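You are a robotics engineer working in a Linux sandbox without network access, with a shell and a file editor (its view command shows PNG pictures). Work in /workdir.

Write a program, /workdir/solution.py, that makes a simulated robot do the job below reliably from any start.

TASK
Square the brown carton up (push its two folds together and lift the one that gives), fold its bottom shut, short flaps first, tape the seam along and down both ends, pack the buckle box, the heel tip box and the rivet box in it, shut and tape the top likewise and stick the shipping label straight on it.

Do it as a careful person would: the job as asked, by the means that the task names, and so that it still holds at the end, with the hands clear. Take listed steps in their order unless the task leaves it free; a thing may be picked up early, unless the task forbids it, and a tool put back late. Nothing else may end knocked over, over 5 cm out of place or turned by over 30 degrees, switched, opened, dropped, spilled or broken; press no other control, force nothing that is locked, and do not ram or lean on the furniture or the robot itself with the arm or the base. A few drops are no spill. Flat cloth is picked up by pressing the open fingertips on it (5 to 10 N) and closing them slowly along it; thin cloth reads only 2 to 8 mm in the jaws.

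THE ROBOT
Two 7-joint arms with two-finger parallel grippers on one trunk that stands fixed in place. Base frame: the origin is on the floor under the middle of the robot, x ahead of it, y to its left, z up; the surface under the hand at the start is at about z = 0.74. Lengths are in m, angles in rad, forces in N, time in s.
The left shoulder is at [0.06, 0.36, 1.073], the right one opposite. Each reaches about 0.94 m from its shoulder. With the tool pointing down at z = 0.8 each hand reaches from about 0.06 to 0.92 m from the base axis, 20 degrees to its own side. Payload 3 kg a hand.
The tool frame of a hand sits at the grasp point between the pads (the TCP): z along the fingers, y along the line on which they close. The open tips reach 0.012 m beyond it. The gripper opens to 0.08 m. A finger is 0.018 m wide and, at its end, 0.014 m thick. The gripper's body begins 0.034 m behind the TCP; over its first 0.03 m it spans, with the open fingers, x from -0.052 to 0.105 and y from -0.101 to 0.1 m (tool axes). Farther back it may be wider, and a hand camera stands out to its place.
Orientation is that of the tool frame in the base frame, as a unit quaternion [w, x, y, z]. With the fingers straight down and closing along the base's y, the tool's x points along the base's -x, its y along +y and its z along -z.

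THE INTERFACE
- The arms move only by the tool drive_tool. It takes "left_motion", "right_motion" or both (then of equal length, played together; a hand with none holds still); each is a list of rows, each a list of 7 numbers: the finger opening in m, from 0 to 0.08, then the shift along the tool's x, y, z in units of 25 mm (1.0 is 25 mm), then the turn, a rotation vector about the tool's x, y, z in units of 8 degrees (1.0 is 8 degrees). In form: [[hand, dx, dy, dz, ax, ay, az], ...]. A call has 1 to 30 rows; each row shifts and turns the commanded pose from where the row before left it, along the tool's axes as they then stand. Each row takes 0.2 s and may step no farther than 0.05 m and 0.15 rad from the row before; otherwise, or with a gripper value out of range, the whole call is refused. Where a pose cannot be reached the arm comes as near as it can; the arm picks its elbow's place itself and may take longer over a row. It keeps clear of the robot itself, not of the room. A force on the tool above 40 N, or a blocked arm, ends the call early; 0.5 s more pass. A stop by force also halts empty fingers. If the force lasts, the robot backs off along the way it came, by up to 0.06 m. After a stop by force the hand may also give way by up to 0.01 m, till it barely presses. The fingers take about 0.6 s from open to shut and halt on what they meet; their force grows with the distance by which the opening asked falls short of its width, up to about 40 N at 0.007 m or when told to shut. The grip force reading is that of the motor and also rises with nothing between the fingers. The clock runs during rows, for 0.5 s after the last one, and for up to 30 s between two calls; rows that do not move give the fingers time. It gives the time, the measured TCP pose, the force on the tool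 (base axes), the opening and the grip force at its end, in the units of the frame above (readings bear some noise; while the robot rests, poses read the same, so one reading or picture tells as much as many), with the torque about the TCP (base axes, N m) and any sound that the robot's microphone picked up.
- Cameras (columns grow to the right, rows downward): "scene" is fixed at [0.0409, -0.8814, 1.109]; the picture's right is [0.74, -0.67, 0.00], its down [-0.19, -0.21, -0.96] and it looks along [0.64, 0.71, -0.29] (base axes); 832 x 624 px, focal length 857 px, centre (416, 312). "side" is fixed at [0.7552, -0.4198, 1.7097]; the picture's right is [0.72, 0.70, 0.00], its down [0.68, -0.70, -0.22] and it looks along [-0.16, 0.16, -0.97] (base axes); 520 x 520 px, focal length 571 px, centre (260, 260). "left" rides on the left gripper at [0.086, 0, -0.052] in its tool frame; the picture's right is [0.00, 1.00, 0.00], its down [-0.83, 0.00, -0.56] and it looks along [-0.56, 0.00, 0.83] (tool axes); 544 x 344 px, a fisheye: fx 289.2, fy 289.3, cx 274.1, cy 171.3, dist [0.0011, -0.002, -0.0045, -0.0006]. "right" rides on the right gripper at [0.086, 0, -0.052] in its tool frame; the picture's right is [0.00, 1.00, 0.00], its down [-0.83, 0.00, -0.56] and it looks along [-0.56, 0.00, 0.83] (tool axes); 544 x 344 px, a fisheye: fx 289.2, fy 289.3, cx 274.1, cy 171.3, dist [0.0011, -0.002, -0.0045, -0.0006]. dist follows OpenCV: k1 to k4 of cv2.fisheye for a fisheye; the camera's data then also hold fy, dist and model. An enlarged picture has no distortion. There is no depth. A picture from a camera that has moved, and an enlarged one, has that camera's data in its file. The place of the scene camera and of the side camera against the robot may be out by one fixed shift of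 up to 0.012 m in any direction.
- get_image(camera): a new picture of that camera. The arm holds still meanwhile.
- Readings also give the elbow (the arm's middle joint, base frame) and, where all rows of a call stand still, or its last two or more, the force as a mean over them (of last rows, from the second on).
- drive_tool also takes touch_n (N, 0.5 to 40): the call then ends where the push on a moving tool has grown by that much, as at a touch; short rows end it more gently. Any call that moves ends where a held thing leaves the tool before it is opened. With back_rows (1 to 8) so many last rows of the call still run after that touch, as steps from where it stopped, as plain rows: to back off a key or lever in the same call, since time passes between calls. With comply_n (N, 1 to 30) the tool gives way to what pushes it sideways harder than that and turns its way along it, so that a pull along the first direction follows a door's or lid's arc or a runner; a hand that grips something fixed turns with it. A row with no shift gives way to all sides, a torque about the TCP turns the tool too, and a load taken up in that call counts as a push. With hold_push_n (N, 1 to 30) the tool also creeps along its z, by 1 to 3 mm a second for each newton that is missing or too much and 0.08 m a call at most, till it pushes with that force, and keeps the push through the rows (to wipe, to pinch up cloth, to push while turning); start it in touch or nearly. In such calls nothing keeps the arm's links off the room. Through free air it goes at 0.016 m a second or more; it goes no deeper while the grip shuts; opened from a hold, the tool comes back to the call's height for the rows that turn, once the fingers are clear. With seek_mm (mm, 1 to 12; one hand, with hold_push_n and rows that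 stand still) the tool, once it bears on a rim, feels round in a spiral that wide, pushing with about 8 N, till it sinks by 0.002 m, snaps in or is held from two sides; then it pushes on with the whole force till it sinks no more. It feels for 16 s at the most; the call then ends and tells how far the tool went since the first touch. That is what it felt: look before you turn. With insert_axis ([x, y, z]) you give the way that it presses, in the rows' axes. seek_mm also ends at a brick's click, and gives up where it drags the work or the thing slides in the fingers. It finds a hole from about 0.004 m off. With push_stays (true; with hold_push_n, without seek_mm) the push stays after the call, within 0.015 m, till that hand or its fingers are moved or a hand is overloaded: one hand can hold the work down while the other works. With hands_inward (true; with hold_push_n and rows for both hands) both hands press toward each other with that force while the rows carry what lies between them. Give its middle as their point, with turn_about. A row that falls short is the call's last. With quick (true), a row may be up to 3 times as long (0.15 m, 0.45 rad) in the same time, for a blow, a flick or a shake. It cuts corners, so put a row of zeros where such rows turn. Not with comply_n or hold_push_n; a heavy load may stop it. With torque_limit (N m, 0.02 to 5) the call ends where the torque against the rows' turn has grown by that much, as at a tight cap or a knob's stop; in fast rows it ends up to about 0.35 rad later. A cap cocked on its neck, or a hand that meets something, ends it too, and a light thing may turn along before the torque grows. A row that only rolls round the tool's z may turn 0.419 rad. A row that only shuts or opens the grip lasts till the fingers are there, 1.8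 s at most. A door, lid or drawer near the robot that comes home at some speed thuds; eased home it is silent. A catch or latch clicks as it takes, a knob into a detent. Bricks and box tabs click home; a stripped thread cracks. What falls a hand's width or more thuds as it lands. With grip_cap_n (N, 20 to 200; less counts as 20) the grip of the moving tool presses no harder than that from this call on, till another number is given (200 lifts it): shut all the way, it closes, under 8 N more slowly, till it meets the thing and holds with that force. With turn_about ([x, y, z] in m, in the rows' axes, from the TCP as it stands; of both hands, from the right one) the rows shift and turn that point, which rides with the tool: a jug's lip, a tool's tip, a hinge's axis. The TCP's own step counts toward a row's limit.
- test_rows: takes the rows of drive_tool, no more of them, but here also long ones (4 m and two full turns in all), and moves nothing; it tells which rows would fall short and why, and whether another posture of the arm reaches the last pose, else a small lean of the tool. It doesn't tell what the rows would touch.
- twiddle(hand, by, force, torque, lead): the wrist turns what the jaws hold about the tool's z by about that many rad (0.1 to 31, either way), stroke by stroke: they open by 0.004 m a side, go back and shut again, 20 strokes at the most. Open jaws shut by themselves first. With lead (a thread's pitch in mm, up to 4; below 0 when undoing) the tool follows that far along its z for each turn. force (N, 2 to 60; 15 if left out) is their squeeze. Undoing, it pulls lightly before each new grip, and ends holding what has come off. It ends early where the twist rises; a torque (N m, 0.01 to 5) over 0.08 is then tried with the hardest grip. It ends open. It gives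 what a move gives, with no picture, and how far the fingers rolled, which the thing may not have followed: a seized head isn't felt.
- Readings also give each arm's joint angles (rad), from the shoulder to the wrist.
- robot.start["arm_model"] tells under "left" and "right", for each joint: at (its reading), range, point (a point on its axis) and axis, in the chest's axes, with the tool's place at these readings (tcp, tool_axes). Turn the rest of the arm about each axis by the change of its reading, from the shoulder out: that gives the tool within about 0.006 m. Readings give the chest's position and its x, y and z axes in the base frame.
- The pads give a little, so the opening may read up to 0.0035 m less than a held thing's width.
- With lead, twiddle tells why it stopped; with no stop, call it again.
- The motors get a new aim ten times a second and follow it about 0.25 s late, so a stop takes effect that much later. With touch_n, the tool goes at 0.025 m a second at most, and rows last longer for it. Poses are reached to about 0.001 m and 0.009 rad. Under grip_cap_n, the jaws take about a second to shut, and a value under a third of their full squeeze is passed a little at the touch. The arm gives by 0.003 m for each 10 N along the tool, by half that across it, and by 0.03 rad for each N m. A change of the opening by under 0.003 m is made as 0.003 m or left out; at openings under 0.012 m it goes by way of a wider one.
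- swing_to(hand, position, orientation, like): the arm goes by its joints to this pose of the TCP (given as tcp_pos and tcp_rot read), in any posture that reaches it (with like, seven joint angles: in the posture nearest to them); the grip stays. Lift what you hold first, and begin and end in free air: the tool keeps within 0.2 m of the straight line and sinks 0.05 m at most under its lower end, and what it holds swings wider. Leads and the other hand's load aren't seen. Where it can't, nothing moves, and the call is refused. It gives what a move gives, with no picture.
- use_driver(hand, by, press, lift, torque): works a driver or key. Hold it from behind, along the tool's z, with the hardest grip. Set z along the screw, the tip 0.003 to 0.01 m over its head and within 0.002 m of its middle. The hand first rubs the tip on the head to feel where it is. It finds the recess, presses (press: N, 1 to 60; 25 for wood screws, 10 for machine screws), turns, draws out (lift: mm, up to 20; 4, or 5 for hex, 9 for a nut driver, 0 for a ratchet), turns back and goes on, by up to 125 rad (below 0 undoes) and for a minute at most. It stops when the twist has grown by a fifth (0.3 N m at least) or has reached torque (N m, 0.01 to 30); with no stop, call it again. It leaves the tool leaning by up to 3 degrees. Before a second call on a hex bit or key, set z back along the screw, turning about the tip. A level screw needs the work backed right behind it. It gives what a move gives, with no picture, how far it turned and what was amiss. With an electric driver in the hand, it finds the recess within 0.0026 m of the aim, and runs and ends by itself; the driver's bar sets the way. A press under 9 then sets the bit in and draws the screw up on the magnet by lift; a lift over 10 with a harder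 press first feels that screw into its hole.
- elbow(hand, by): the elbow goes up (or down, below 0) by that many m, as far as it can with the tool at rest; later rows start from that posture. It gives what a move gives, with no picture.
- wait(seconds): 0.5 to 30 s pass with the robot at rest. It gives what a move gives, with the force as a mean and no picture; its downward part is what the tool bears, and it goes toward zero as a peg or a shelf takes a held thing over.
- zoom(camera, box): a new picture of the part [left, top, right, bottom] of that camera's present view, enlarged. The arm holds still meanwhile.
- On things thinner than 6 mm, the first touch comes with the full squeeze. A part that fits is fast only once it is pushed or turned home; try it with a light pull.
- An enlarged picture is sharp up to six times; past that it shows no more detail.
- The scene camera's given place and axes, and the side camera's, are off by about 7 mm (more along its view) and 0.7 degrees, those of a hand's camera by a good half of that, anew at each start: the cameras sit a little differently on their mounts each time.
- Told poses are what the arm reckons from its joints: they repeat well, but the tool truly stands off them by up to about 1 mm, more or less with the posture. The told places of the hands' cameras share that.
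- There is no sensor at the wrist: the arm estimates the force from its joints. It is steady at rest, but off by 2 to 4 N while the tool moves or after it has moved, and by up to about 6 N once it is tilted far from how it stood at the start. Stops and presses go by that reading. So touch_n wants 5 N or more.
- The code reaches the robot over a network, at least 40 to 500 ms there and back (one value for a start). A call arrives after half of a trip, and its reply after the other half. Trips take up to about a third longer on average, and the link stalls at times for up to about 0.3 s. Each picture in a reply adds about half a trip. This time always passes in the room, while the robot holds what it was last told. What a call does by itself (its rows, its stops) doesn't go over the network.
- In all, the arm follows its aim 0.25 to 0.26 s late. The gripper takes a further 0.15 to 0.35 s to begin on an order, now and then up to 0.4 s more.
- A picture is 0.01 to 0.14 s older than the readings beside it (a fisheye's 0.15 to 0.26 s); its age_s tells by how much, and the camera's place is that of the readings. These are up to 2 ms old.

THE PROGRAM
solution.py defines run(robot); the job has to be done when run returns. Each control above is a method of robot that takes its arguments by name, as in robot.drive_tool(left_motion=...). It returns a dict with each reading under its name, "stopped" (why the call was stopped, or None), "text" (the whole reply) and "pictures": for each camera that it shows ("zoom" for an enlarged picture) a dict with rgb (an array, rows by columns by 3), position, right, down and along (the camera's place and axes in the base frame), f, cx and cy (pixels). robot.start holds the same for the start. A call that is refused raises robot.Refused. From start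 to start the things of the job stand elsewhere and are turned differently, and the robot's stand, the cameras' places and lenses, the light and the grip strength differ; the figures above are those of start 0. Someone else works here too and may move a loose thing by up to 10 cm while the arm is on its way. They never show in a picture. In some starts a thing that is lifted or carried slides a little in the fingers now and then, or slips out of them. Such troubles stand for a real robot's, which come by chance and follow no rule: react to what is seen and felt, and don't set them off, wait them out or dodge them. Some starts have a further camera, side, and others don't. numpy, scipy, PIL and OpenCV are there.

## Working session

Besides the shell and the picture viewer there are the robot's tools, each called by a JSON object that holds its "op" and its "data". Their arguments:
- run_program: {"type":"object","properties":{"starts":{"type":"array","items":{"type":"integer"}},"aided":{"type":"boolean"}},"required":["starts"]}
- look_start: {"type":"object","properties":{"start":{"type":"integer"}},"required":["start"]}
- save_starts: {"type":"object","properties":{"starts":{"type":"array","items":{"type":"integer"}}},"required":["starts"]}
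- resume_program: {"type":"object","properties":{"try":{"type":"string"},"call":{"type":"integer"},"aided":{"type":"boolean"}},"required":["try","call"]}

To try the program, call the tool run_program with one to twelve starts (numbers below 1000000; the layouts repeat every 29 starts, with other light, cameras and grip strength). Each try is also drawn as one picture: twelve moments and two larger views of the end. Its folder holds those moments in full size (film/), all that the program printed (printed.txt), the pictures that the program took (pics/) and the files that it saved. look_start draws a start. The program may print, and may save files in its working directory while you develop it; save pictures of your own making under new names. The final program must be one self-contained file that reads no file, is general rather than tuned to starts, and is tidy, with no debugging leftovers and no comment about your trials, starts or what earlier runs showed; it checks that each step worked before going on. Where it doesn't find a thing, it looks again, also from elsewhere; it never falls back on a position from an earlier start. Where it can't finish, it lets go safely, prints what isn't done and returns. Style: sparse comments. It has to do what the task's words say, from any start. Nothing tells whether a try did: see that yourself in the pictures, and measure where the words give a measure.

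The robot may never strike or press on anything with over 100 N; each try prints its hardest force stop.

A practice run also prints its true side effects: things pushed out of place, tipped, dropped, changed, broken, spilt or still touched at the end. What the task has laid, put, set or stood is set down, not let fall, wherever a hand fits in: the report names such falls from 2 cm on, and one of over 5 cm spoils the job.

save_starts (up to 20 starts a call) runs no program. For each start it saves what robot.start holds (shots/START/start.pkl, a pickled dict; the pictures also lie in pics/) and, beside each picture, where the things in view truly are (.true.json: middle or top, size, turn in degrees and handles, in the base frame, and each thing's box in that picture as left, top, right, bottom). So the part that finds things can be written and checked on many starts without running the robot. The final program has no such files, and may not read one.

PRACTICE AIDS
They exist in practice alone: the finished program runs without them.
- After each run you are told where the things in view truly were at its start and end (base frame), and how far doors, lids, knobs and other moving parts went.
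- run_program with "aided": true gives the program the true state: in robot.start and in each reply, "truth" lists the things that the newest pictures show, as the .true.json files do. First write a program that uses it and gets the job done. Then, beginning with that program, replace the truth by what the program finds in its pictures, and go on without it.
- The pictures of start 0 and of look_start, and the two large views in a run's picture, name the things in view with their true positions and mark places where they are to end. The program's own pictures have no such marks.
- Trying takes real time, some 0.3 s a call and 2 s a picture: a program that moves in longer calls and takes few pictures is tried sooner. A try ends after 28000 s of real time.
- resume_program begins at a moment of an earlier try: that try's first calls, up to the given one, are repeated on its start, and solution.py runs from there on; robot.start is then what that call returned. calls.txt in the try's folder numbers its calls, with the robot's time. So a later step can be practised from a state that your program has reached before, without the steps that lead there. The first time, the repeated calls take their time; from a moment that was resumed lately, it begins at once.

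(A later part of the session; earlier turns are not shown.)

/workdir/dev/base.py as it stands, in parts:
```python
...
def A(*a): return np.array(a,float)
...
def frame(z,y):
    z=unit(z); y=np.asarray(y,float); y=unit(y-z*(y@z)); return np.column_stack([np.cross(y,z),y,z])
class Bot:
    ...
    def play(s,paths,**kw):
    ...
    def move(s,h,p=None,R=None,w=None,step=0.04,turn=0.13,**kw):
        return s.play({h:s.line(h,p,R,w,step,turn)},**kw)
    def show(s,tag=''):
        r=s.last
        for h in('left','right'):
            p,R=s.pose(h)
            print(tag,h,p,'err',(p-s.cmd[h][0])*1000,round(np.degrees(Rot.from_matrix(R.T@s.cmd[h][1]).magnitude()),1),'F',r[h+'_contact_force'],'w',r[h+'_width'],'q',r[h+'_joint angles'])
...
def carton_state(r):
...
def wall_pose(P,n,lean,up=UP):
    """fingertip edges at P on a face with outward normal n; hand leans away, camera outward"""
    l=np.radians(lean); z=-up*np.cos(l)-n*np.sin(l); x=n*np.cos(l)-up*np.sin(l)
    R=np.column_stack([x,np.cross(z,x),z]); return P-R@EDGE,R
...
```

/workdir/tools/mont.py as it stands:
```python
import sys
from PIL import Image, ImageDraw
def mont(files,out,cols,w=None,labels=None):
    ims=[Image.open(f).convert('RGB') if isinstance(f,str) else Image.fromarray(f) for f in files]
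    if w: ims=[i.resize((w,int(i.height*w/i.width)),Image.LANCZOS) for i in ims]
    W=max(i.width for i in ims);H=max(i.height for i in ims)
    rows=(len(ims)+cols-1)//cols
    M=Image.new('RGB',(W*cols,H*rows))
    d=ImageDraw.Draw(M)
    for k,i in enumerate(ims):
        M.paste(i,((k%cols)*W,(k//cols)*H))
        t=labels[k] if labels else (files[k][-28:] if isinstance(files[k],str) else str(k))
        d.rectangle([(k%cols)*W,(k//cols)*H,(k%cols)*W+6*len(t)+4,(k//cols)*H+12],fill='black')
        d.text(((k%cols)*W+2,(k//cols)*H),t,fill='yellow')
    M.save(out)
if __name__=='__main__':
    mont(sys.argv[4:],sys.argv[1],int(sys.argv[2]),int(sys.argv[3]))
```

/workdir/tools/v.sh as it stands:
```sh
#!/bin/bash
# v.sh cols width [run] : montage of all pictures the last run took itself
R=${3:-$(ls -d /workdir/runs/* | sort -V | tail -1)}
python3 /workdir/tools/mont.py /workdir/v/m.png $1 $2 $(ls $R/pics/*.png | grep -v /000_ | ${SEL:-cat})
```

{"op": "resume_program", "data": {"try": "024_start0", "call": 119, "aided": true}}

```text
start 0: the program ran to its end; ended at 328 s after 17 calls; force stops 0; side effects: ct carton back bottom is still touched; ct carton front bottom is still touched; picture: runs/025_start0/film.png
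truly, at the start (base frame, m): brown carton middle [0.55, -0.288, 0.742], turned -98.0 degrees; buckle box middle [0.436, 0.031, 0.766], turned 101.0 degrees; brown carton inside top [0.509, -0.282, 0.818], turned -98.0 degrees; heel tip box middle [0.522, 0.048, 0.767], turned 101.0 degrees; rivet box middle [0.604, 0.064, 0.764], turned 101.0 degrees; shipping label middle [0.722, -0.034, 0.815], turned -91.0 degrees; brown carton front bottom flap middle [0.465, -0.275, 0.742], turned to 0.0 degrees (shut 90.0, open 0.0); brown carton left bottom flap middle [0.473, -0.246, 0.748], turned to 0.0 degrees (shut 90.0, open 0.0); brown carton back bottom flap middle [0.444, -0.424, 0.751], turned to 0.0 degrees (shut 90.0, open 0.0); brown carton right bottom flap middle [0.443, -0.454, 0.744], turned to -0.0 degrees (shut 90.0, open 0.0); brown carton left wall middle [0.555, -0.258, 0.748], turned to 2.0 degrees (shut 90.0, open 0.0); brown carton back wall middle [0.529, -0.436, 0.751], turned to 178.0 degrees (shut 90.0, open 0.0); brown carton right wall middle [0.525, -0.466, 0.744], turned to 2.0 degrees (shut 90.0, open 0.0); order board middle [0.521, 0.038, 0.744], turned 11.0 degrees; brown carton left top flap middle [0.636, -0.269, 0.748], turned to 0.0 degrees (shut 90.0, open 0.0); brown carton front top flap middle [0.636, -0.3, 0.742], turned to 0.0 degrees (shut 90.0, open 0.0)
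truly, at the end (base frame, m): brown carton middle [0.53, -0.327, 0.864], turned 0.0 degrees; buckle box middle [0.436, 0.031, 0.766], turned 101.0 degrees; brown carton inside top [0.531, -0.25, 0.906], turned 0.0 degrees; heel tip box middle [0.522, 0.048, 0.767], turned 101.0 degrees; rivet box middle [0.604, 0.064, 0.764], turned 101.0 degrees; shipping label middle [0.722, -0.034, 0.815], turned -91.0 degrees; brown carton front bottom flap middle [0.53, -0.317, 0.949], turned to 15.4 degrees (shut 90.0, open 0.0); brown carton back bottom flap middle [0.531, -0.183, 0.949], turned to 15.3 degrees (shut 90.0, open 0.0); brown carton back wall middle [0.531, -0.173, 0.864], turned to 90.1 degrees (shut 90.0, open 0.0); brown carton right bottom flap middle [0.6, -0.25, 0.916], turned to 79.0 degrees (shut 90.0, open 0.0); brown carton left bottom flap middle [0.461, -0.25, 0.916], turned to 78.9 degrees (shut 90.0, open 0.0); brown carton right wall middle [0.637, -0.25, 0.864], turned to 89.9 degrees (shut 90.0, open 0.0); brown carton left wall middle [0.424, -0.25, 0.864], turned to 89.9 degrees (shut 90.0, open 0.0); brown carton back top flap middle [0.531, -0.174, 0.778], turned to 0.7 degrees (shut 90.0, open 0.0); brown carton front top flap middle [0.53, -0.326, 0.778], turned to 1.2 degrees (shut 90.0, open 0.0); brown carton right top flap middle [0.637, -0.251, 0.782], turned to 0.0 degrees (shut 90.0, open 0.0)
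truly, parts that move: brown carton front bottom flap turns from 90 (shut) to 0 (open) degrees: 0 at the start, 0 to 15.4 on the way, 15.4 at the end; brown carton left bottom flap turns from 90 (shut) to 0 (open) degrees: 0 at the start, 0 to 132 on the way, 78.9 at the end; brown carton back bottom flap turns from 90 (shut) to 0 (open) degrees: 0 at the start, -1.9 to 15.3 on the way, 15.3 at the end; brown carton right bottom flap turns from 90 (shut) to 0 (open) degrees: -0 at the start, -0 to 133.5 on the way, 79 at the end; brown carton left wall turns from 90 (shut) to 0 (open) degrees: 2 at the start, 2 to 89.9 on the way, 89.9 at the end; brown carton back wall turns from 90 (shut) to 0 (open) degrees: 178 at the start, 90.1 to 178 on the way, 90.1 at the end; brown carton right wall turns from 90 (shut) to 0 (open) degrees: 2 at the start, 2 to 89.9 on the way, 89.9 at the end; brown carton left top flap turns from 90 (shut) to 0 (open) degrees: 0 at the start, 0 to 0 on the way, -0 at the end
set C[0.526, -0.327, 0.864] yaw0.0 tilt90 rw87.6 | B: l77.4 r78.1 f1.3 b0.1 | T: l-0.0 r0.0 b1.1  [0.2, 0.0, -0.5] [-0.18, 0.02, 0.11] 0.0035 [ 0.1  0.   0.3  2.3 -0.   0.8  0.4] 
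{'left': array([ 0.533, -0.173,  0.912]), 'right': array([ 0.525, -0.327,  0.912])}
near C[0.525, -0.327, 0.864] yaw0.0 tilt90 rw87.6 | B: l77.4 r78.1 f1.3 b0.1 | T: r0.0 f0.7 b1.1  [0.4, -1.1, -0.6] [-1.5, 0.6, 0.6] 
12 C[0.529, -0.326, 0.864] yaw0.0 tilt90 rw89.3 | B: l77.7 r78.2 f9.9 b9.7 | T: l-0.0 f0.7 b1.1  [-0.4, 3.4, 0.4] [-2.3, -4.4, 1.4] 
20 C[0.53, -0.326, 0.864] yaw0.0 tilt90 rw89.9 | B: l77.9 r78.2 f13.6 b13.6 | T: r0.0 f0.8 b1.1  [0.5, 11.8, 2.5] [-1.7, -10.9, 4.6] 
27 C[0.53, -0.327, 0.864] yaw0.0 tilt90 rw89.9 | B: l78.3 r78.4 f14.4 b14.4 | T: r0.0 f1.1 b0.8  [-0.3, 23.4, 6.2] [-1.2, -21.9, 7.0] 
34 C[0.53, -0.327, 0.864] yaw0.0 tilt90 rw89.9 | B: l78.8 r78.9 f15.3 b15.3 | T: r0.0 f1.2 b0.7  [-0.8, 33.9, 9.1] [-1.8, -33.6, 10.2]
```

```bash
cd /workdir; SEL="tail -4" bash tools/v.sh 2 550; head -12 $(ls -d runs/* | tail -1)/printed.txt | cut -c1-200
```

```text
set C[0.526, -0.327, 0.864] yaw0.0 tilt90 rw87.6 | B: l77.4 r78.1 f1.3 b0.1 | T: l-0.0 r0.0 b1.1  [0.2, 0.0, -0.5] [-0.18, 0.02, 0.11] 0.0035 [ 0.1  0.   0.3  2.3 -0.   0.8  0.4] 
{'left': array([ 0.533, -0.173,  0.912]), 'right': array([ 0.525, -0.327,  0.912])}
near C[0.525, -0.327, 0.864] yaw0.0 tilt90 rw87.6 | B: l77.4 r78.1 f1.3 b0.1 | T: r0.0 f0.7 b1.1  [0.4, -1.1, -0.6] [-1.5, 0.6, 0.6] 
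12 C[0.529, -0.326, 0.864] yaw0.0 tilt90 rw89.3 | B: l77.7 r78.2 f9.9 b9.7 | T: l-0.0 f0.7 b1.1  [-0.4, 3.4, 0.4] [-2.3, -4.4, 1.4] 
20 C[0.53, -0.326, 0.864] yaw0.0 tilt90 rw89.9 | B: l77.9 r78.2 f13.6 b13.6 | T: r0.0 f0.8 b1.1  [0.5, 11.8, 2.5] [-1.7, -10.9, 4.6] 
27 C[0.53, -0.327, 0.864] yaw0.0 tilt90 rw89.9 | B: l78.3 r78.4 f14.4 b14.4 | T: r0.0 f1.1 b0.8  [-0.3, 23.4, 6.2] [-1.2, -21.9, 7.0] 
34 C[0.53, -0.327, 0.864] yaw0.0 tilt90 rw89.9 | B: l78.8 r78.9 f15.3 b15.3 | T: r0.0 f1.2 b0.7  [-0.8, 33.9, 9.1] [-1.8, -33.6, 10.2] 
```

View /workdir/v/m.png

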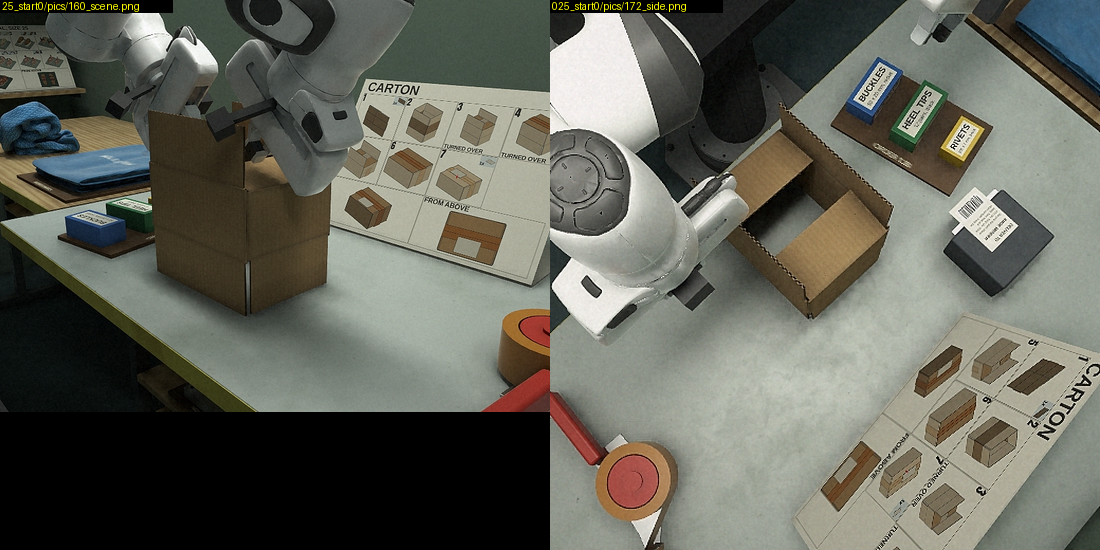

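```bash
cd /workdir
sed -n '126,136p' runs/025_start0/calls.txt
cat >> dev/base.py <<'E'
def flap_pose(H,o,th,r=0.055,lean=45,off=0.0,w=0.06):
    t=np.radians(th); f=UP*np.cos(t)-o*np.sin(t); m=o*np.cos(t)+UP*np.sin(t)
    p,R=wall_pose(H+f*r+m*(0.002+off),o,lean)
    return p+m*0.018*max(0,-R[:,0]@m),R,w
def sh2(b,t): r=b.last; print(t,carton_state(r),r['left_contact_force'],r['right_contact_force'],r.get('sound',''))
E
cat > dev/e1.py <<'E'
def run(robot):
    b=Bot(robot)
    def sh(t): sh2(b,t)
    c=A(0.529,-0.25,0.908); Y=A(0,1,0)
    R=frame(-UP,A(1,0,0)); R=R if R[1,0]>0 else frame(-UP,A(-1,0,0))
    P=c+Y*0.035+UP*(0.012-0.003)
    b.move('left',P+UP*0.12,R,0.08); b.move('left',P+UP*0.03); b.move('left',P,step=0.004); sh('hold'); b.show()
    robot.get_image(camera='scene')
    H=A(0.529,-0.327,0.912)
    def pose(t,off=0): return flap_pose(H,-Y,t,0.062,55,off)
    p,R,w=pose(0,0.04); b.move('right',p+UP*0.08,R,w); b.move('right',*pose(0,0.015))
    def arc(a0,a1):
        b.play({'right':[pose(t) for t in np.linspace(a0,a1,int(abs(a1-a0)/3)+2)[1:]]}); sh(a1)
        if max(np.linalg.norm(b.last[h+'_contact_force']) for h in('left','right'))>25: raise SystemExit
    arc(-10,10); arc(10,20); arc(20,30); arc(30,45); robot.get_image(camera='scene'); arc(45,60); arc(60,75); b.show()
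    robot.get_image(camera='scene');robot.get_image(camera='side')
    b.move('left',P+UP*0.03,step=0.005); sh('let go'); b.move('left',P+UP*0.12)
    robot.get_image(camera='scene')
E
cat dev/base.py dev/cam.py dev/e1.py > solution.py
```

```text
126 311.2 s drive_tool
127 312.6 s drive_tool
128 313.7 s drive_tool
129 315.9 s drive_tool
130 316.2 s get_image
131 319.8 s drive_tool
132 321.3 s drive_tool
133 323.7 s drive_tool
134 325.0 s drive_tool
135 326.4 s drive_tool
136 327.7 s drive_tool
```

{"op": "resume_program", "data": {"try": "025_start0", "call": 130, "aided": true}}

```text
start 0: the program ran to its end; ended at 345 s after 18 calls; force stops 0; side effects: none; picture: runs/026_start0/film.png
truly, at the start (base frame, m): brown carton middle [0.55, -0.288, 0.742], turned -98.0 degrees; buckle box middle [0.436, 0.031, 0.766], turned 101.0 degrees; brown carton inside top [0.509, -0.282, 0.818], turned -98.0 degrees; heel tip box middle [0.522, 0.048, 0.767], turned 101.0 degrees; rivet box middle [0.604, 0.064, 0.764], turned 101.0 degrees; shipping label middle [0.722, -0.034, 0.815], turned -91.0 degrees; brown carton front bottom flap middle [0.465, -0.275, 0.742], turned to 0.0 degrees (shut 90.0, open 0.0); brown carton left bottom flap middle [0.473, -0.246, 0.748], turned to 0.0 degrees (shut 90.0, open 0.0); brown carton back bottom flap middle [0.444, -0.424, 0.751], turned to 0.0 degrees (shut 90.0, open 0.0); brown carton right bottom flap middle [0.443, -0.454, 0.744], turned to -0.0 degrees (shut 90.0, open 0.0); brown carton left wall middle [0.555, -0.258, 0.748], turned to 2.0 degrees (shut 90.0, open 0.0); brown carton back wall middle [0.529, -0.436, 0.751], turned to 178.0 degrees (shut 90.0, open 0.0); brown carton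 right wall middle [0.525, -0.466, 0.744], turned to 2.0 degrees (shut 90.0, open 0.0); order board middle [0.521, 0.038, 0.744], turned 11.0 degrees; brown carton left top flap middle [0.636, -0.269, 0.748], turned to 0.0 degrees (shut 90.0, open 0.0); brown carton front top flap middle [0.636, -0.3, 0.742], turned to 0.0 degrees (shut 90.0, open 0.0)
truly, at the end (base frame, m): brown carton middle [0.527, -0.19, 0.864], turned 0.0 degrees; buckle box middle [0.436, 0.031, 0.766], turned 101.0 degrees; brown carton inside top [0.527, -0.115, 0.91], turned 0.0 degrees; heel tip box middle [0.522, 0.048, 0.767], turned 101.0 degrees; rivet box middle [0.604, 0.064, 0.764], turned 101.0 degrees; shipping label middle [0.722, -0.034, 0.815], turned -91.0 degrees; brown carton front bottom flap middle [0.527, -0.195, 0.95], turned to -1.4 degrees (shut 90.0, open 0.0); brown carton left bottom flap middle [0.461, -0.117, 0.92], turned to 77.5 degrees (shut 90.0, open 0.0); brown carton right bottom flap middle [0.599, -0.115, 0.918], turned to 81.2 degrees (shut 90.0, open 0.0); brown carton back bottom flap middle [0.534, -0.042, 0.958], turned to 1.2 degrees (shut 90.0, open 0.0); brown carton front top flap middle [0.527, -0.185, 0.778], turned to 0.2 degrees (shut 90.0, open 0.0); brown carton right wall middle [0.637, -0.114, 0.868], turned to 87.5 degrees (shut 90.0, open 0.0); brown carton left wall middle [0.423, -0.112, 0.868], turned to 87.5 degrees (shut 90.0, open 0.0); brown carton back wall middle [0.534, -0.037, 0.872], turned to 92.5 degrees (shut 90.0, open 0.0); brown carton right top flap middle [0.637, -0.11, 0.786], turned to -0.0 degrees (shut 90.0, open 0.0); brown carton left top flap middle [0.423, -0.108, 0.786], turned to 0.0 degrees (shut 90.0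, open 0.0)
truly, parts that move: brown carton front bottom flap turns from 90 (shut) to 0 (open) degrees: 0 at the start, -1.4 to 10.3 on the way, -1.4 at the end; brown carton left bottom flap turns from 90 (shut) to 0 (open) degrees: 0 at the start, 0 to 102.2 on the way, 77.5 at the end; brown carton back bottom flap turns from 90 (shut) to 0 (open) degrees: 0 at the start, -1.9 to 12.5 on the way, 1.2 at the end; brown carton right bottom flap turns from 90 (shut) to 0 (open) degrees: -0 at the start, -0 to 102.8 on the way, 81.2 at the end; brown carton left wall turns from 90 (shut) to 0 (open) degrees: 2 at the start, 2 to 87.9 on the way, 87.5 at the end; brown carton back wall turns from 90 (shut) to 0 (open) degrees: 178 at the start, 92.1 to 178 on the way, 92.5 at the end; brown carton right wall turns from 90 (shut) to 0 (open) degrees: 2 at the start, 2 to 87.9 on the way, 87.5 at the end; brown carton left top flap turns from 90 (shut) to 0 (open) degrees: 0 at the start, 0 to 0 on the way, 0 at the end
hold C[0.525, -0.327, 0.864] yaw-1.0 tilt90 rw87.6 | B: l94.2 r94.5 f1.3 b0.1 | T: l-0.0 r0.0 b1.1  [-0.4, 0.7, 1.5] [0.1, -1.0, -0.1] 
 left [ 0.5294 -0.2145  0.9179] err [0.4 0.5 0.9] 0.4 F [-0.4, 0.7, 1.5] w 0.0798 q [0.696, 0.789, 0.265, 1.311, -0.208, 1.068, -0.583]
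 right [ 0.5302 -0.42    1.0599] err [0.  0.3 0. ] 0.0 F [0.1, -1.0, -0.1] w 0.0304 q [-0.127, -0.204, 0.0, 2.33, 0.003, 1.018, -0.129]
10 C[0.525, -0.325, 0.866] yaw0.0 tilt91 rw87.4 | B: l94.7 r95.1 f6.0 b0.1 | T: l-0.0 r0.0 b0.9  [-1.0, 2.9, 2.0] [-2.1, -2.9, 1.9] 
20 C[0.526, -0.321, 0.87] yaw0.0 tilt92 rw87.4 | B: l95.9 r96.4 f10.3 b0.1 | T: l-0.0 f0.8 b1.0  [-0.5, 4.0, 2.8] [-2.3, -3.4, 3.3] 
30 C[0.526, -0.312, 0.876] yaw0.0 tilt95 rw87.4 | B: l98.9 r99.5 f9.6 b0.1 | T: l-0.0 f0.8 b2.6  [-0.5, 4.6, 2.9] [-2.2, -4.2, 2.3] 
45 C[0.526, -0.302, 0.882] yaw0.0 tilt97 rw87.4 | B: l102.2 r102.8 f8.7 b3.8 | T: r0.0 f0.8 b5.6  [-0.7, 5.6, 2.6] [-1.9, -5.3, 3.3] 
60 C[0.526, -0.289, 0.873] yaw0.0 tilt94 rw87.4 | B: l98.0 r98.8 f9.3 b9.1 | T: r0.0 f0.8 b8.8  [-0.1, 6.2, 3.1] [-2.6, -7.2, 2.7] 
75 C[0.526, -0.277, 0.864] yaw0.0 tilt90 rw87.5 | B: l94.1 r94.7 f8.4 b12.2 | T: r-0.0 f-1.1 b2.4  [-0.3, 9.9, 2.4] [-2.3, -8.5, 2.7] 
 left [ 0.5299 -0.2127  0.9179] err [0.9 2.3 0.9] 0.7 F [-0.3, 9.9, 2.4] w 0.0798 q [0.689, 0.782, 0.269, 1.326, -0.204, 1.056, -0.586]
 right [ 0.529  -0.2893  0.9413] err [ 0.     -3.6832  0.6349] 0.4 F [-2.3, -8.5, 2.7] w 0.0605 q [0.194, 0.136, -0.344, 2.375, 1.114, 1.199, -2.47]
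let go C[0.525, -0.251, 0.861] yaw0.0 tilt76 rw87.5 | B: l87.3 r87.5 f4.8 b7.5 | T: l0.0 r-0.0 f-1.1 b1.4  [-0.2, 2.2, 0.2] [-2.1, -1.5, 0.6]
```

```bash
cd /workdir; SEL="tail -4" bash tools/v.sh 2 550
```

```text
(no output)
```

View /workdir/v/m.png

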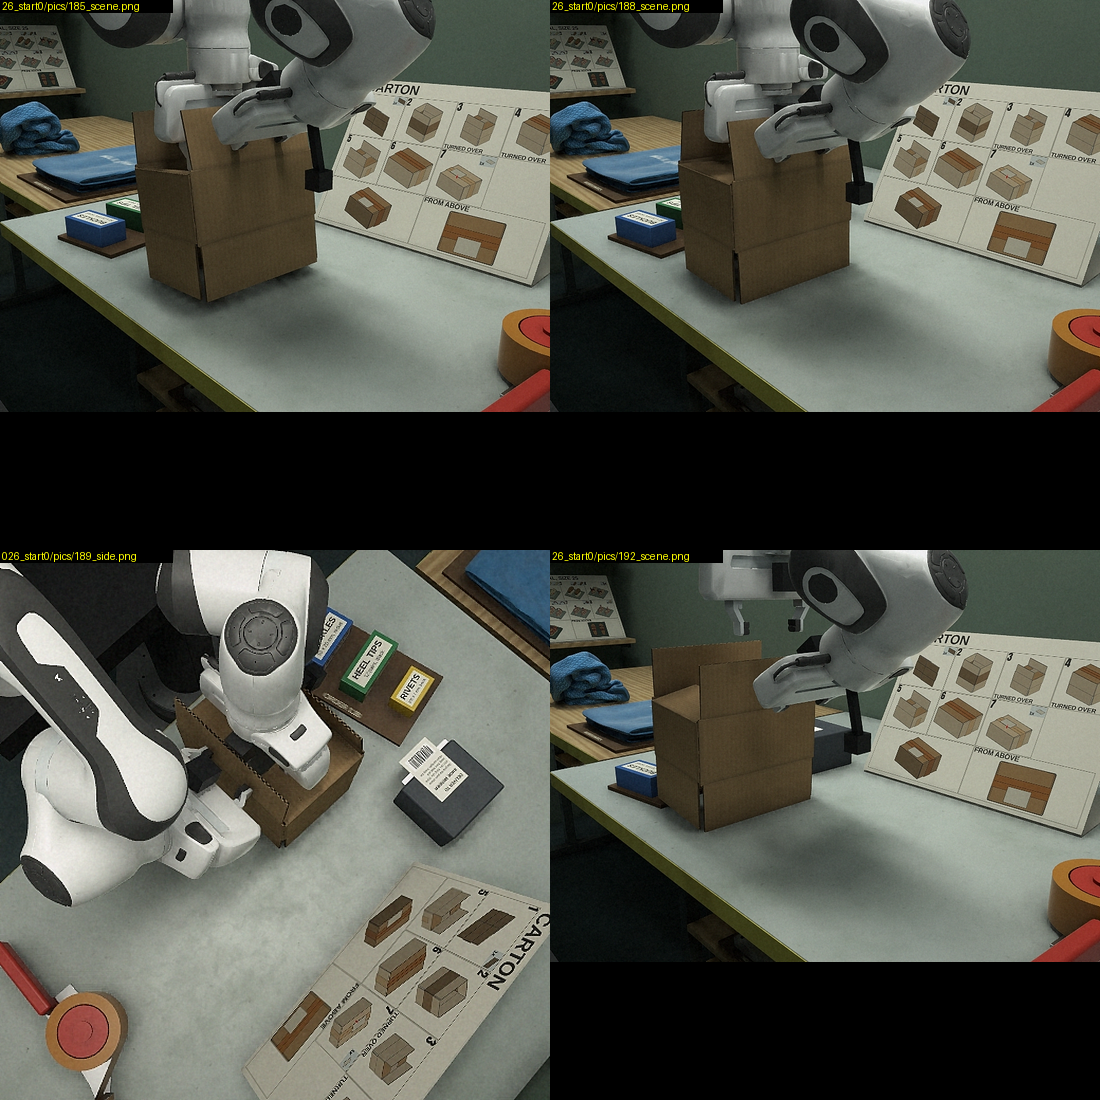

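```bash
cd /workdir; ls; ls runs | tail -5; wc -l dev/*.py tools/*
```

```text
dev
pics
runs
shots
solution.py
start0
tools
v
022_start0
023_start0
024_start0
025_start0
026_start0
  114 dev/base.py
   25 dev/cam.py
   18 dev/e1.py
   24 dev/kin.py
   34 tools/lib.py
   17 tools/mont.py
    4 tools/v.sh
  236 total
```

```bash
cd /workdir; cat dev/base.py dev/cam.py dev/kin.py; cat dev/e1.py
```

```text
import numpy as np, cv2, time, pickle
from scipy.spatial.transform import Rotation as Rot
np.set_printoptions(precision=4, suppress=True, linewidth=200)
def A(*a): return np.array(a,float)
def unit(v): v=np.asarray(v,float); return v/np.linalg.norm(v)
def quat2R(q): return Rot.from_quat([q[1],q[2],q[3],q[0]]).as_matrix()
def R2quat(R): q=Rot.from_matrix(R).as_quat(); return [q[3],q[0],q[1],q[2]]
def rot(axis,deg): return Rot.from_rotvec(unit(axis)*np.radians(deg)).as_matrix()
def Rz(d): return rot([0,0,1],d)
DOWN=np.diag([-1.,1,-1])
def frame(z,y):
    z=unit(z); y=np.asarray(y,float); y=unit(y-z*(y@z)); return np.column_stack([np.cross(y,z),y,z])
class Bot:
    def __init__(s,robot):
        s.r=robot; s.last=robot.start; s.cmd={}; s.w={}
        for h in('left','right'):
            s.sync(h); s.w[h]=min(0.08,s.last[h+'_width'])
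    def pose(s,h): return np.array(s.last[h+'_tcp_pos']),quat2R(s.last[h+'_tcp_rot'])
    def sync(s,h): s.cmd[h]=s.pose(h)
    def rows(s,h,path):
        p,R=s.cmd[h]; out=[]
        for q,Q,w in path:
            d=R.T@(q-p)/0.025; a=Rot.from_matrix(R.T@Q).as_rotvec()/np.radians(8)
            out.append([float(w),*map(float,d),*map(float,a)]); p,R=q,Q
        return out
    def line(s,h,p,R=None,w=None,step=0.04,turn=0.13,n=None):
        p0,R0=s.cmd[h]; p=p0 if p is None else np.asarray(p,float); R=R0 if R is None else R; w=s.w[h] if w is None else w
        rv=Rot.from_matrix(R0.T@R).as_rotvec()
        n=n or max(1,int(np.ceil(max(np.linalg.norm(p-p0)/step,np.linalg.norm(rv)/turn))))
        return [(p0+(p-p0)*k/n,R0@Rot.from_rotvec(rv*k/n).as_matrix(),w) for k in range(1,n+1)]
    def play(s,paths,**kw):
        n=max(len(p) for p in paths.values())
        paths={h:p+[p[-1]]*(n-len(p)) for h,p in paths.items()}
        for i in range(0,n,30):
            r=s.r.drive_tool(**{h+'_motion':s.rows(h,p[i:i+30]) for h,p in paths.items()},**kw)
            s.last=r
            for h,p in paths.items():
                q=p[i:i+30][-1]; s.cmd[h]=(q[0],q[1]); s.w[h]=q[2]
            if r['stopped']:
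                print('STOP',r['stopped'][:90])
                for h in paths: s.sync(h)
                break
            for h in paths:
                p,R=s.pose(h); e=np.linalg.norm(p-s.cmd[h][0]); a=Rot.from_matrix(R.T@s.cmd[h][1]).magnitude()
                if e>0.02 or a>0.15:
                    s.show('SHORT'); raise RuntimeError(f'{h} fell short {e:.3f} {a:.2f} '+r['text'][:300])
        return r
    def move(s,h,p=None,R=None,w=None,step=0.04,turn=0.13,**kw):
        return s.play({h:s.line(h,p,R,w,step,turn)},**kw)
    def show(s,tag=''):
        r=s.last
        for h in('left','right'):
            p,R=s.pose(h)
            print(tag,h,p,'err',(p-s.cmd[h][0])*1000,round(np.degrees(Rot.from_matrix(R.T@s.cmd[h][1]).magnitude()),1),'F',r[h+'_contact_force'],'w',r[h+'_width'],'q',r[h+'_joint angles'])
CAMP=A(0.086,0,-0.052); CAMA=unit([-0.56,0,0.83])
def look_pose(target,dist,az,el):
    """tool pose whose camera looks at target; az = heading of the view, el = its pitch below level"""
    d=A(np.cos(np.radians(el))*np.cos(np.radians(az)),np.cos(np.radians(el))*np.sin(np.radians(az)),-np.sin(np.radians(el)))
    R=Rz(az)@rot([0,1,0],-(55.9-el))@DOWN
    return np.asarray(target)-d*dist-R@CAMP,R
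def TR(r): return {t['name']:t for t in r.get('truth',[])}
def carton_state(r):
    T=TR(r); s=''
    if 'brown carton' in T:
        c=T['brown carton']; s+=f"C{c['centre']} yaw{c['yaw']} tilt{c['tilt']} "
    for n in [n for n in('right wall','left wall') if 'brown carton '+n in T][:1]:
        if 'brown carton '+n in T: s+=f"{n[0]}w{T['brown carton '+n]['now']:.1f} "
    for e in('bottom','top'):
        s+='| '+e[0].upper()+': '
        for n in('left','right','front','back'):
            k=f'brown carton {n} {e} flap'
            if k in T: s+=f"{n[0]}{T[k]['now']:.1f} "
    return s
def st(b,tag=''):
    r=b.last
    print(tag,f"t{r['clock']}",carton_state(r),' L',np.round(b.pose('left')[0],4),r['left_contact_force'],' R',np.round(b.pose('right')[0],4),r['right_contact_force'],r.get('sound',''))
def st2(b,tag=''):
    r=b.last
    print(tag,carton_state(r),' FL',r['left_contact_force'],' FR',r['right_contact_force'],r.get('sound',''))
ROLLER=A(0.1405,-0.0505,0)
def gun_R(d,alpha):
    """gun axes for travel direction d on top, handle alpha deg up from d"""
    d=unit(d); k=A(0,0,1); a=np.radians(alpha); x=-d*np.cos(a)-k*np.sin(a); z=np.cross(k,d)
    return np.column_stack([x,np.cross(z,x),z])
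def gun_truth(b):
    g=TR(b.last).get('red tape gun')
    if g:
        p,R=b.pose('right'); print('   gun',g['centre'],g['yaw'],g['tilt'],'in tool',R.T@(A(*g['centre'])-p),R.T@(A(*g['handles'][0])-p),'w',b.last['right_width'],b.last['right_grasp_force'],b.last['right_ft_torque'],b.last['right_contact_force'])
def zoom_at(robot,cam,P,half,c=None):
    c=c or robot.start['pictures'].get(cam) or CAMS[cam]
    u,v=project(c,P); h=half*c['f']/np.linalg.norm(np.asarray(P)-c['position']); H,W=c['rgb'].shape[:2]
    hv=h*H/W
    return robot.zoom(camera=cam,box=[int(max(0,u-h)),int(max(0,v-hv)),int(min(W,u+h)),int(min(H,v+hv))])
EDGE=A(-0.009,0,0.012); UP=A(0,0,1)
def wall_pose(P,n,lean,up=UP):
    """fingertip edges at P on a face with outward normal n; hand leans away, camera outward"""
    l=np.radians(lean); z=-up*np.cos(l)-n*np.sin(l); x=n*np.cos(l)-up*np.sin(l)
    R=np.column_stack([x,np.cross(z,x),z]); return P-R@EDGE,R
def swing(b,h,p,R,like=None):
    kw={} if like is None else dict(like=[float(v) for v in like])
    b.last=b.r.swing_to(hand=h,position=[float(v) for v in p],orientation=[float(v) for v in R2quat(R)],**kw); b.sync(h)
    if b.last['stopped']: print('swing',b.last['stopped'])
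def dump(r,key='brown'):
    for k,v in TR(r).items():
        if key in k: print(k,{a:v[a] for a in v if a in('centre','yaw','tilt','axis','pivot','now')})
def both(b,P,step=0.04,turn=0.13,**kw):
    n=max(len(b.line(h,*P[h],step=step,turn=turn)) for h in P)
    return b.play({h:b.line(h,*P[h],n=n) for h in P},**kw)
def shr(b,t,h='right'): r=b.last; print(t,carton_state(r),r[h+'_contact_force'],r[h+'_ft_torque'],r[h+'_width'],np.round(r[h+'_joint angles'],1),r.get('sound',''))
def flap_pose(H,o,th,r=0.055,lean=45,off=0.0,w=0.06):
    t=np.radians(th); f=UP*np.cos(t)-o*np.sin(t); m=o*np.cos(t)+UP*np.sin(t)
    p,R=wall_pose(H+f*r+m*(0.002+off),o,lean)
    return p+m*0.018*max(0,-R[:,0]@m),R,w
def sh2(b,t): r=b.last; print(t,carton_state(r),r['left_contact_force'],r['right_contact_force'],r.get('sound',''))
def project(c,P):
    P=np.asarray(P,float); d=P-np.asarray(c['position'])
    x,y,z=d@np.asarray(c['right']),d@np.asarray(c['down']),d@np.asarray(c['along'])
    if c.get('model')=='fisheye':
        r=np.maximum(np.hypot(x,y),1e-9); t=np.arctan2(r,z); k=c['dist']; t2=t*t
        s=t*(1+t2*(k[0]+t2*(k[1]+t2*(k[2]+t2*k[3]))))/r
        s=np.where(t<1.45,s,1e6)
        return np.stack([c['cx']+c['f']*s*x,c['cy']+c['fy']*s*y],-1)
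    z=np.where(z>1e-3,z,1e-9)
    return np.stack([c['cx']+c['f']*x/z,c['cy']+c['f']*y/z],-1)
def ray(c,uv):
    uv=np.asarray(uv,float); x=(uv[...,0]-c['cx'])/c['f']; y=(uv[...,1]-c['cy'])/c.get('fy',c['f']); z=np.ones_like(x)
    if c.get('model')=='fisheye':
        r=np.maximum(np.hypot(x,y),1e-9); t=r.copy(); k=c['dist']
        for _ in range(8):
            t2=t*t; t=r/(1+t2*(k[0]+t2*(k[1]+t2*(k[2]+t2*k[3]))))
        x,y,z=x/r*np.sin(t),y/r*np.sin(t),np.cos(t)
    d=x[...,None]*np.asarray(c['right'])+y[...,None]*np.asarray(c['down'])+z[...,None]*np.asarray(c['along'])
    return d/np.linalg.norm(d,axis=-1,keepdims=True)
def on_z(c,uv,z):
    d=ray(c,uv); o=np.asarray(c['position']); return o+d*((z-o[2])/d[...,2])[...,None]
def ortho(c,z,x0,x1,y0,y1,res):
    X,Y=np.meshgrid(np.arange(x1,x0,-res),np.arange(y1,y0,-res),indexing='ij')
    uv=project(c,np.stack([X,Y,np.full_like(X,z)],-1)).astype(np.float32)-0.5
    return cv2.remap(c['rgb'],uv[...,0],uv[...,1],cv2.INTER_LINEAR)
class Arm:
    def __init__(s,model,chest=A(0,0,1.073)):
        s.at=A(*model['at']); s.lim=np.array(model['range']); s.pt=np.array(model['point'])+chest; s.ax=np.array([unit(a) for a in model['axis']])
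        s.tcp=A(*model['tcp'])+chest; u,_,v=np.linalg.svd(np.array(model['tool_axes']).T); s.R=u@v
        s.K=[np.array([[0,-a[2],a[1]],[a[2],0,-a[0]],[-a[1],a[0],0]]) for a in s.ax]; s.KK=[k@k for k in s.K]
    def fk(s,q):
        R=np.eye(3); t=np.zeros(3); P=[];X=[]
        for i in range(7):
            P.append(R@s.pt[i]+t); X.append(R@s.ax[i]); d=q[i]-s.at[i]
            Q=np.eye(3)+np.sin(d)*s.K[i]+(1-np.cos(d))*s.KK[i]
            t=t+R@(s.pt[i]-Q@s.pt[i]); R=R@Q
        return R@s.tcp+t,R@s.R,np.array(P),np.array(X)
    def ik(s,p,R,q,iters=60,margin=0.05,pull=0.0):
        q=np.array(q,float); mid=s.lim.mean(1)
        for _ in range(iters):
            a,Q,P,X=s.fk(q); e=np.r_[p-a,0.3*Rot.from_matrix(R@Q.T).as_rotvec()]
            if np.linalg.norm(e)<3e-4 and not pull: break
            J=np.vstack([np.cross(X,a-P).T,0.3*X.T]); Ji=J.T@np.linalg.inv(J@J.T+4e-4*np.eye(6))
            d=Ji@e
            if pull:
                u=(q-mid)/(0.5*(s.lim[:,1]-s.lim[:,0])); d+=(np.eye(7)-Ji@J)@(-pull*u**5)
            d*=min(1,0.3/max(np.abs(d).max(),1e-9))
            q=np.clip(q+d,s.lim[:,0]+margin,s.lim[:,1]-margin)
        return q,np.linalg.norm(e)
def run(robot):
    b=Bot(robot)
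    def sh(t): sh2(b,t)
    c=A(0.529,-0.25,0.908); Y=A(0,1,0)
    R=frame(-UP,A(1,0,0)); R=R if R[1,0]>0 else frame(-UP,A(-1,0,0))
    P=c+Y*0.035+UP*(0.012-0.003)
    b.move('left',P+UP*0.12,R,0.08); b.move('left',P+UP*0.03); b.move('left',P,step=0.004); sh('hold'); b.show()
    robot.get_image(camera='scene')
    H=A(0.529,-0.327,0.912)
    def pose(t,off=0): return flap_pose(H,-Y,t,0.062,55,off)
    p,R,w=pose(0,0.04); b.move('right',p+UP*0.08,R,w); b.move('right',*pose(0,0.015))
    def arc(a0,a1):
        b.play({'right':[pose(t) for t in np.linspace(a0,a1,int(abs(a1-a0)/3)+2)[1:]]}); sh(a1)
        if max(np.linalg.norm(b.last[h+'_contact_force']) for h in('left','right'))>25: raise SystemExit
    arc(-10,10); arc(10,20); arc(20,30); arc(30,45); robot.get_image(camera='scene'); arc(45,60); arc(60,75); b.show()
    robot.get_image(camera='scene');robot.get_image(camera='side')
    b.move('left',P+UP*0.03,step=0.005); sh('let go'); b.move('left',P+UP*0.12)
    robot.get_image(camera='scene')
```

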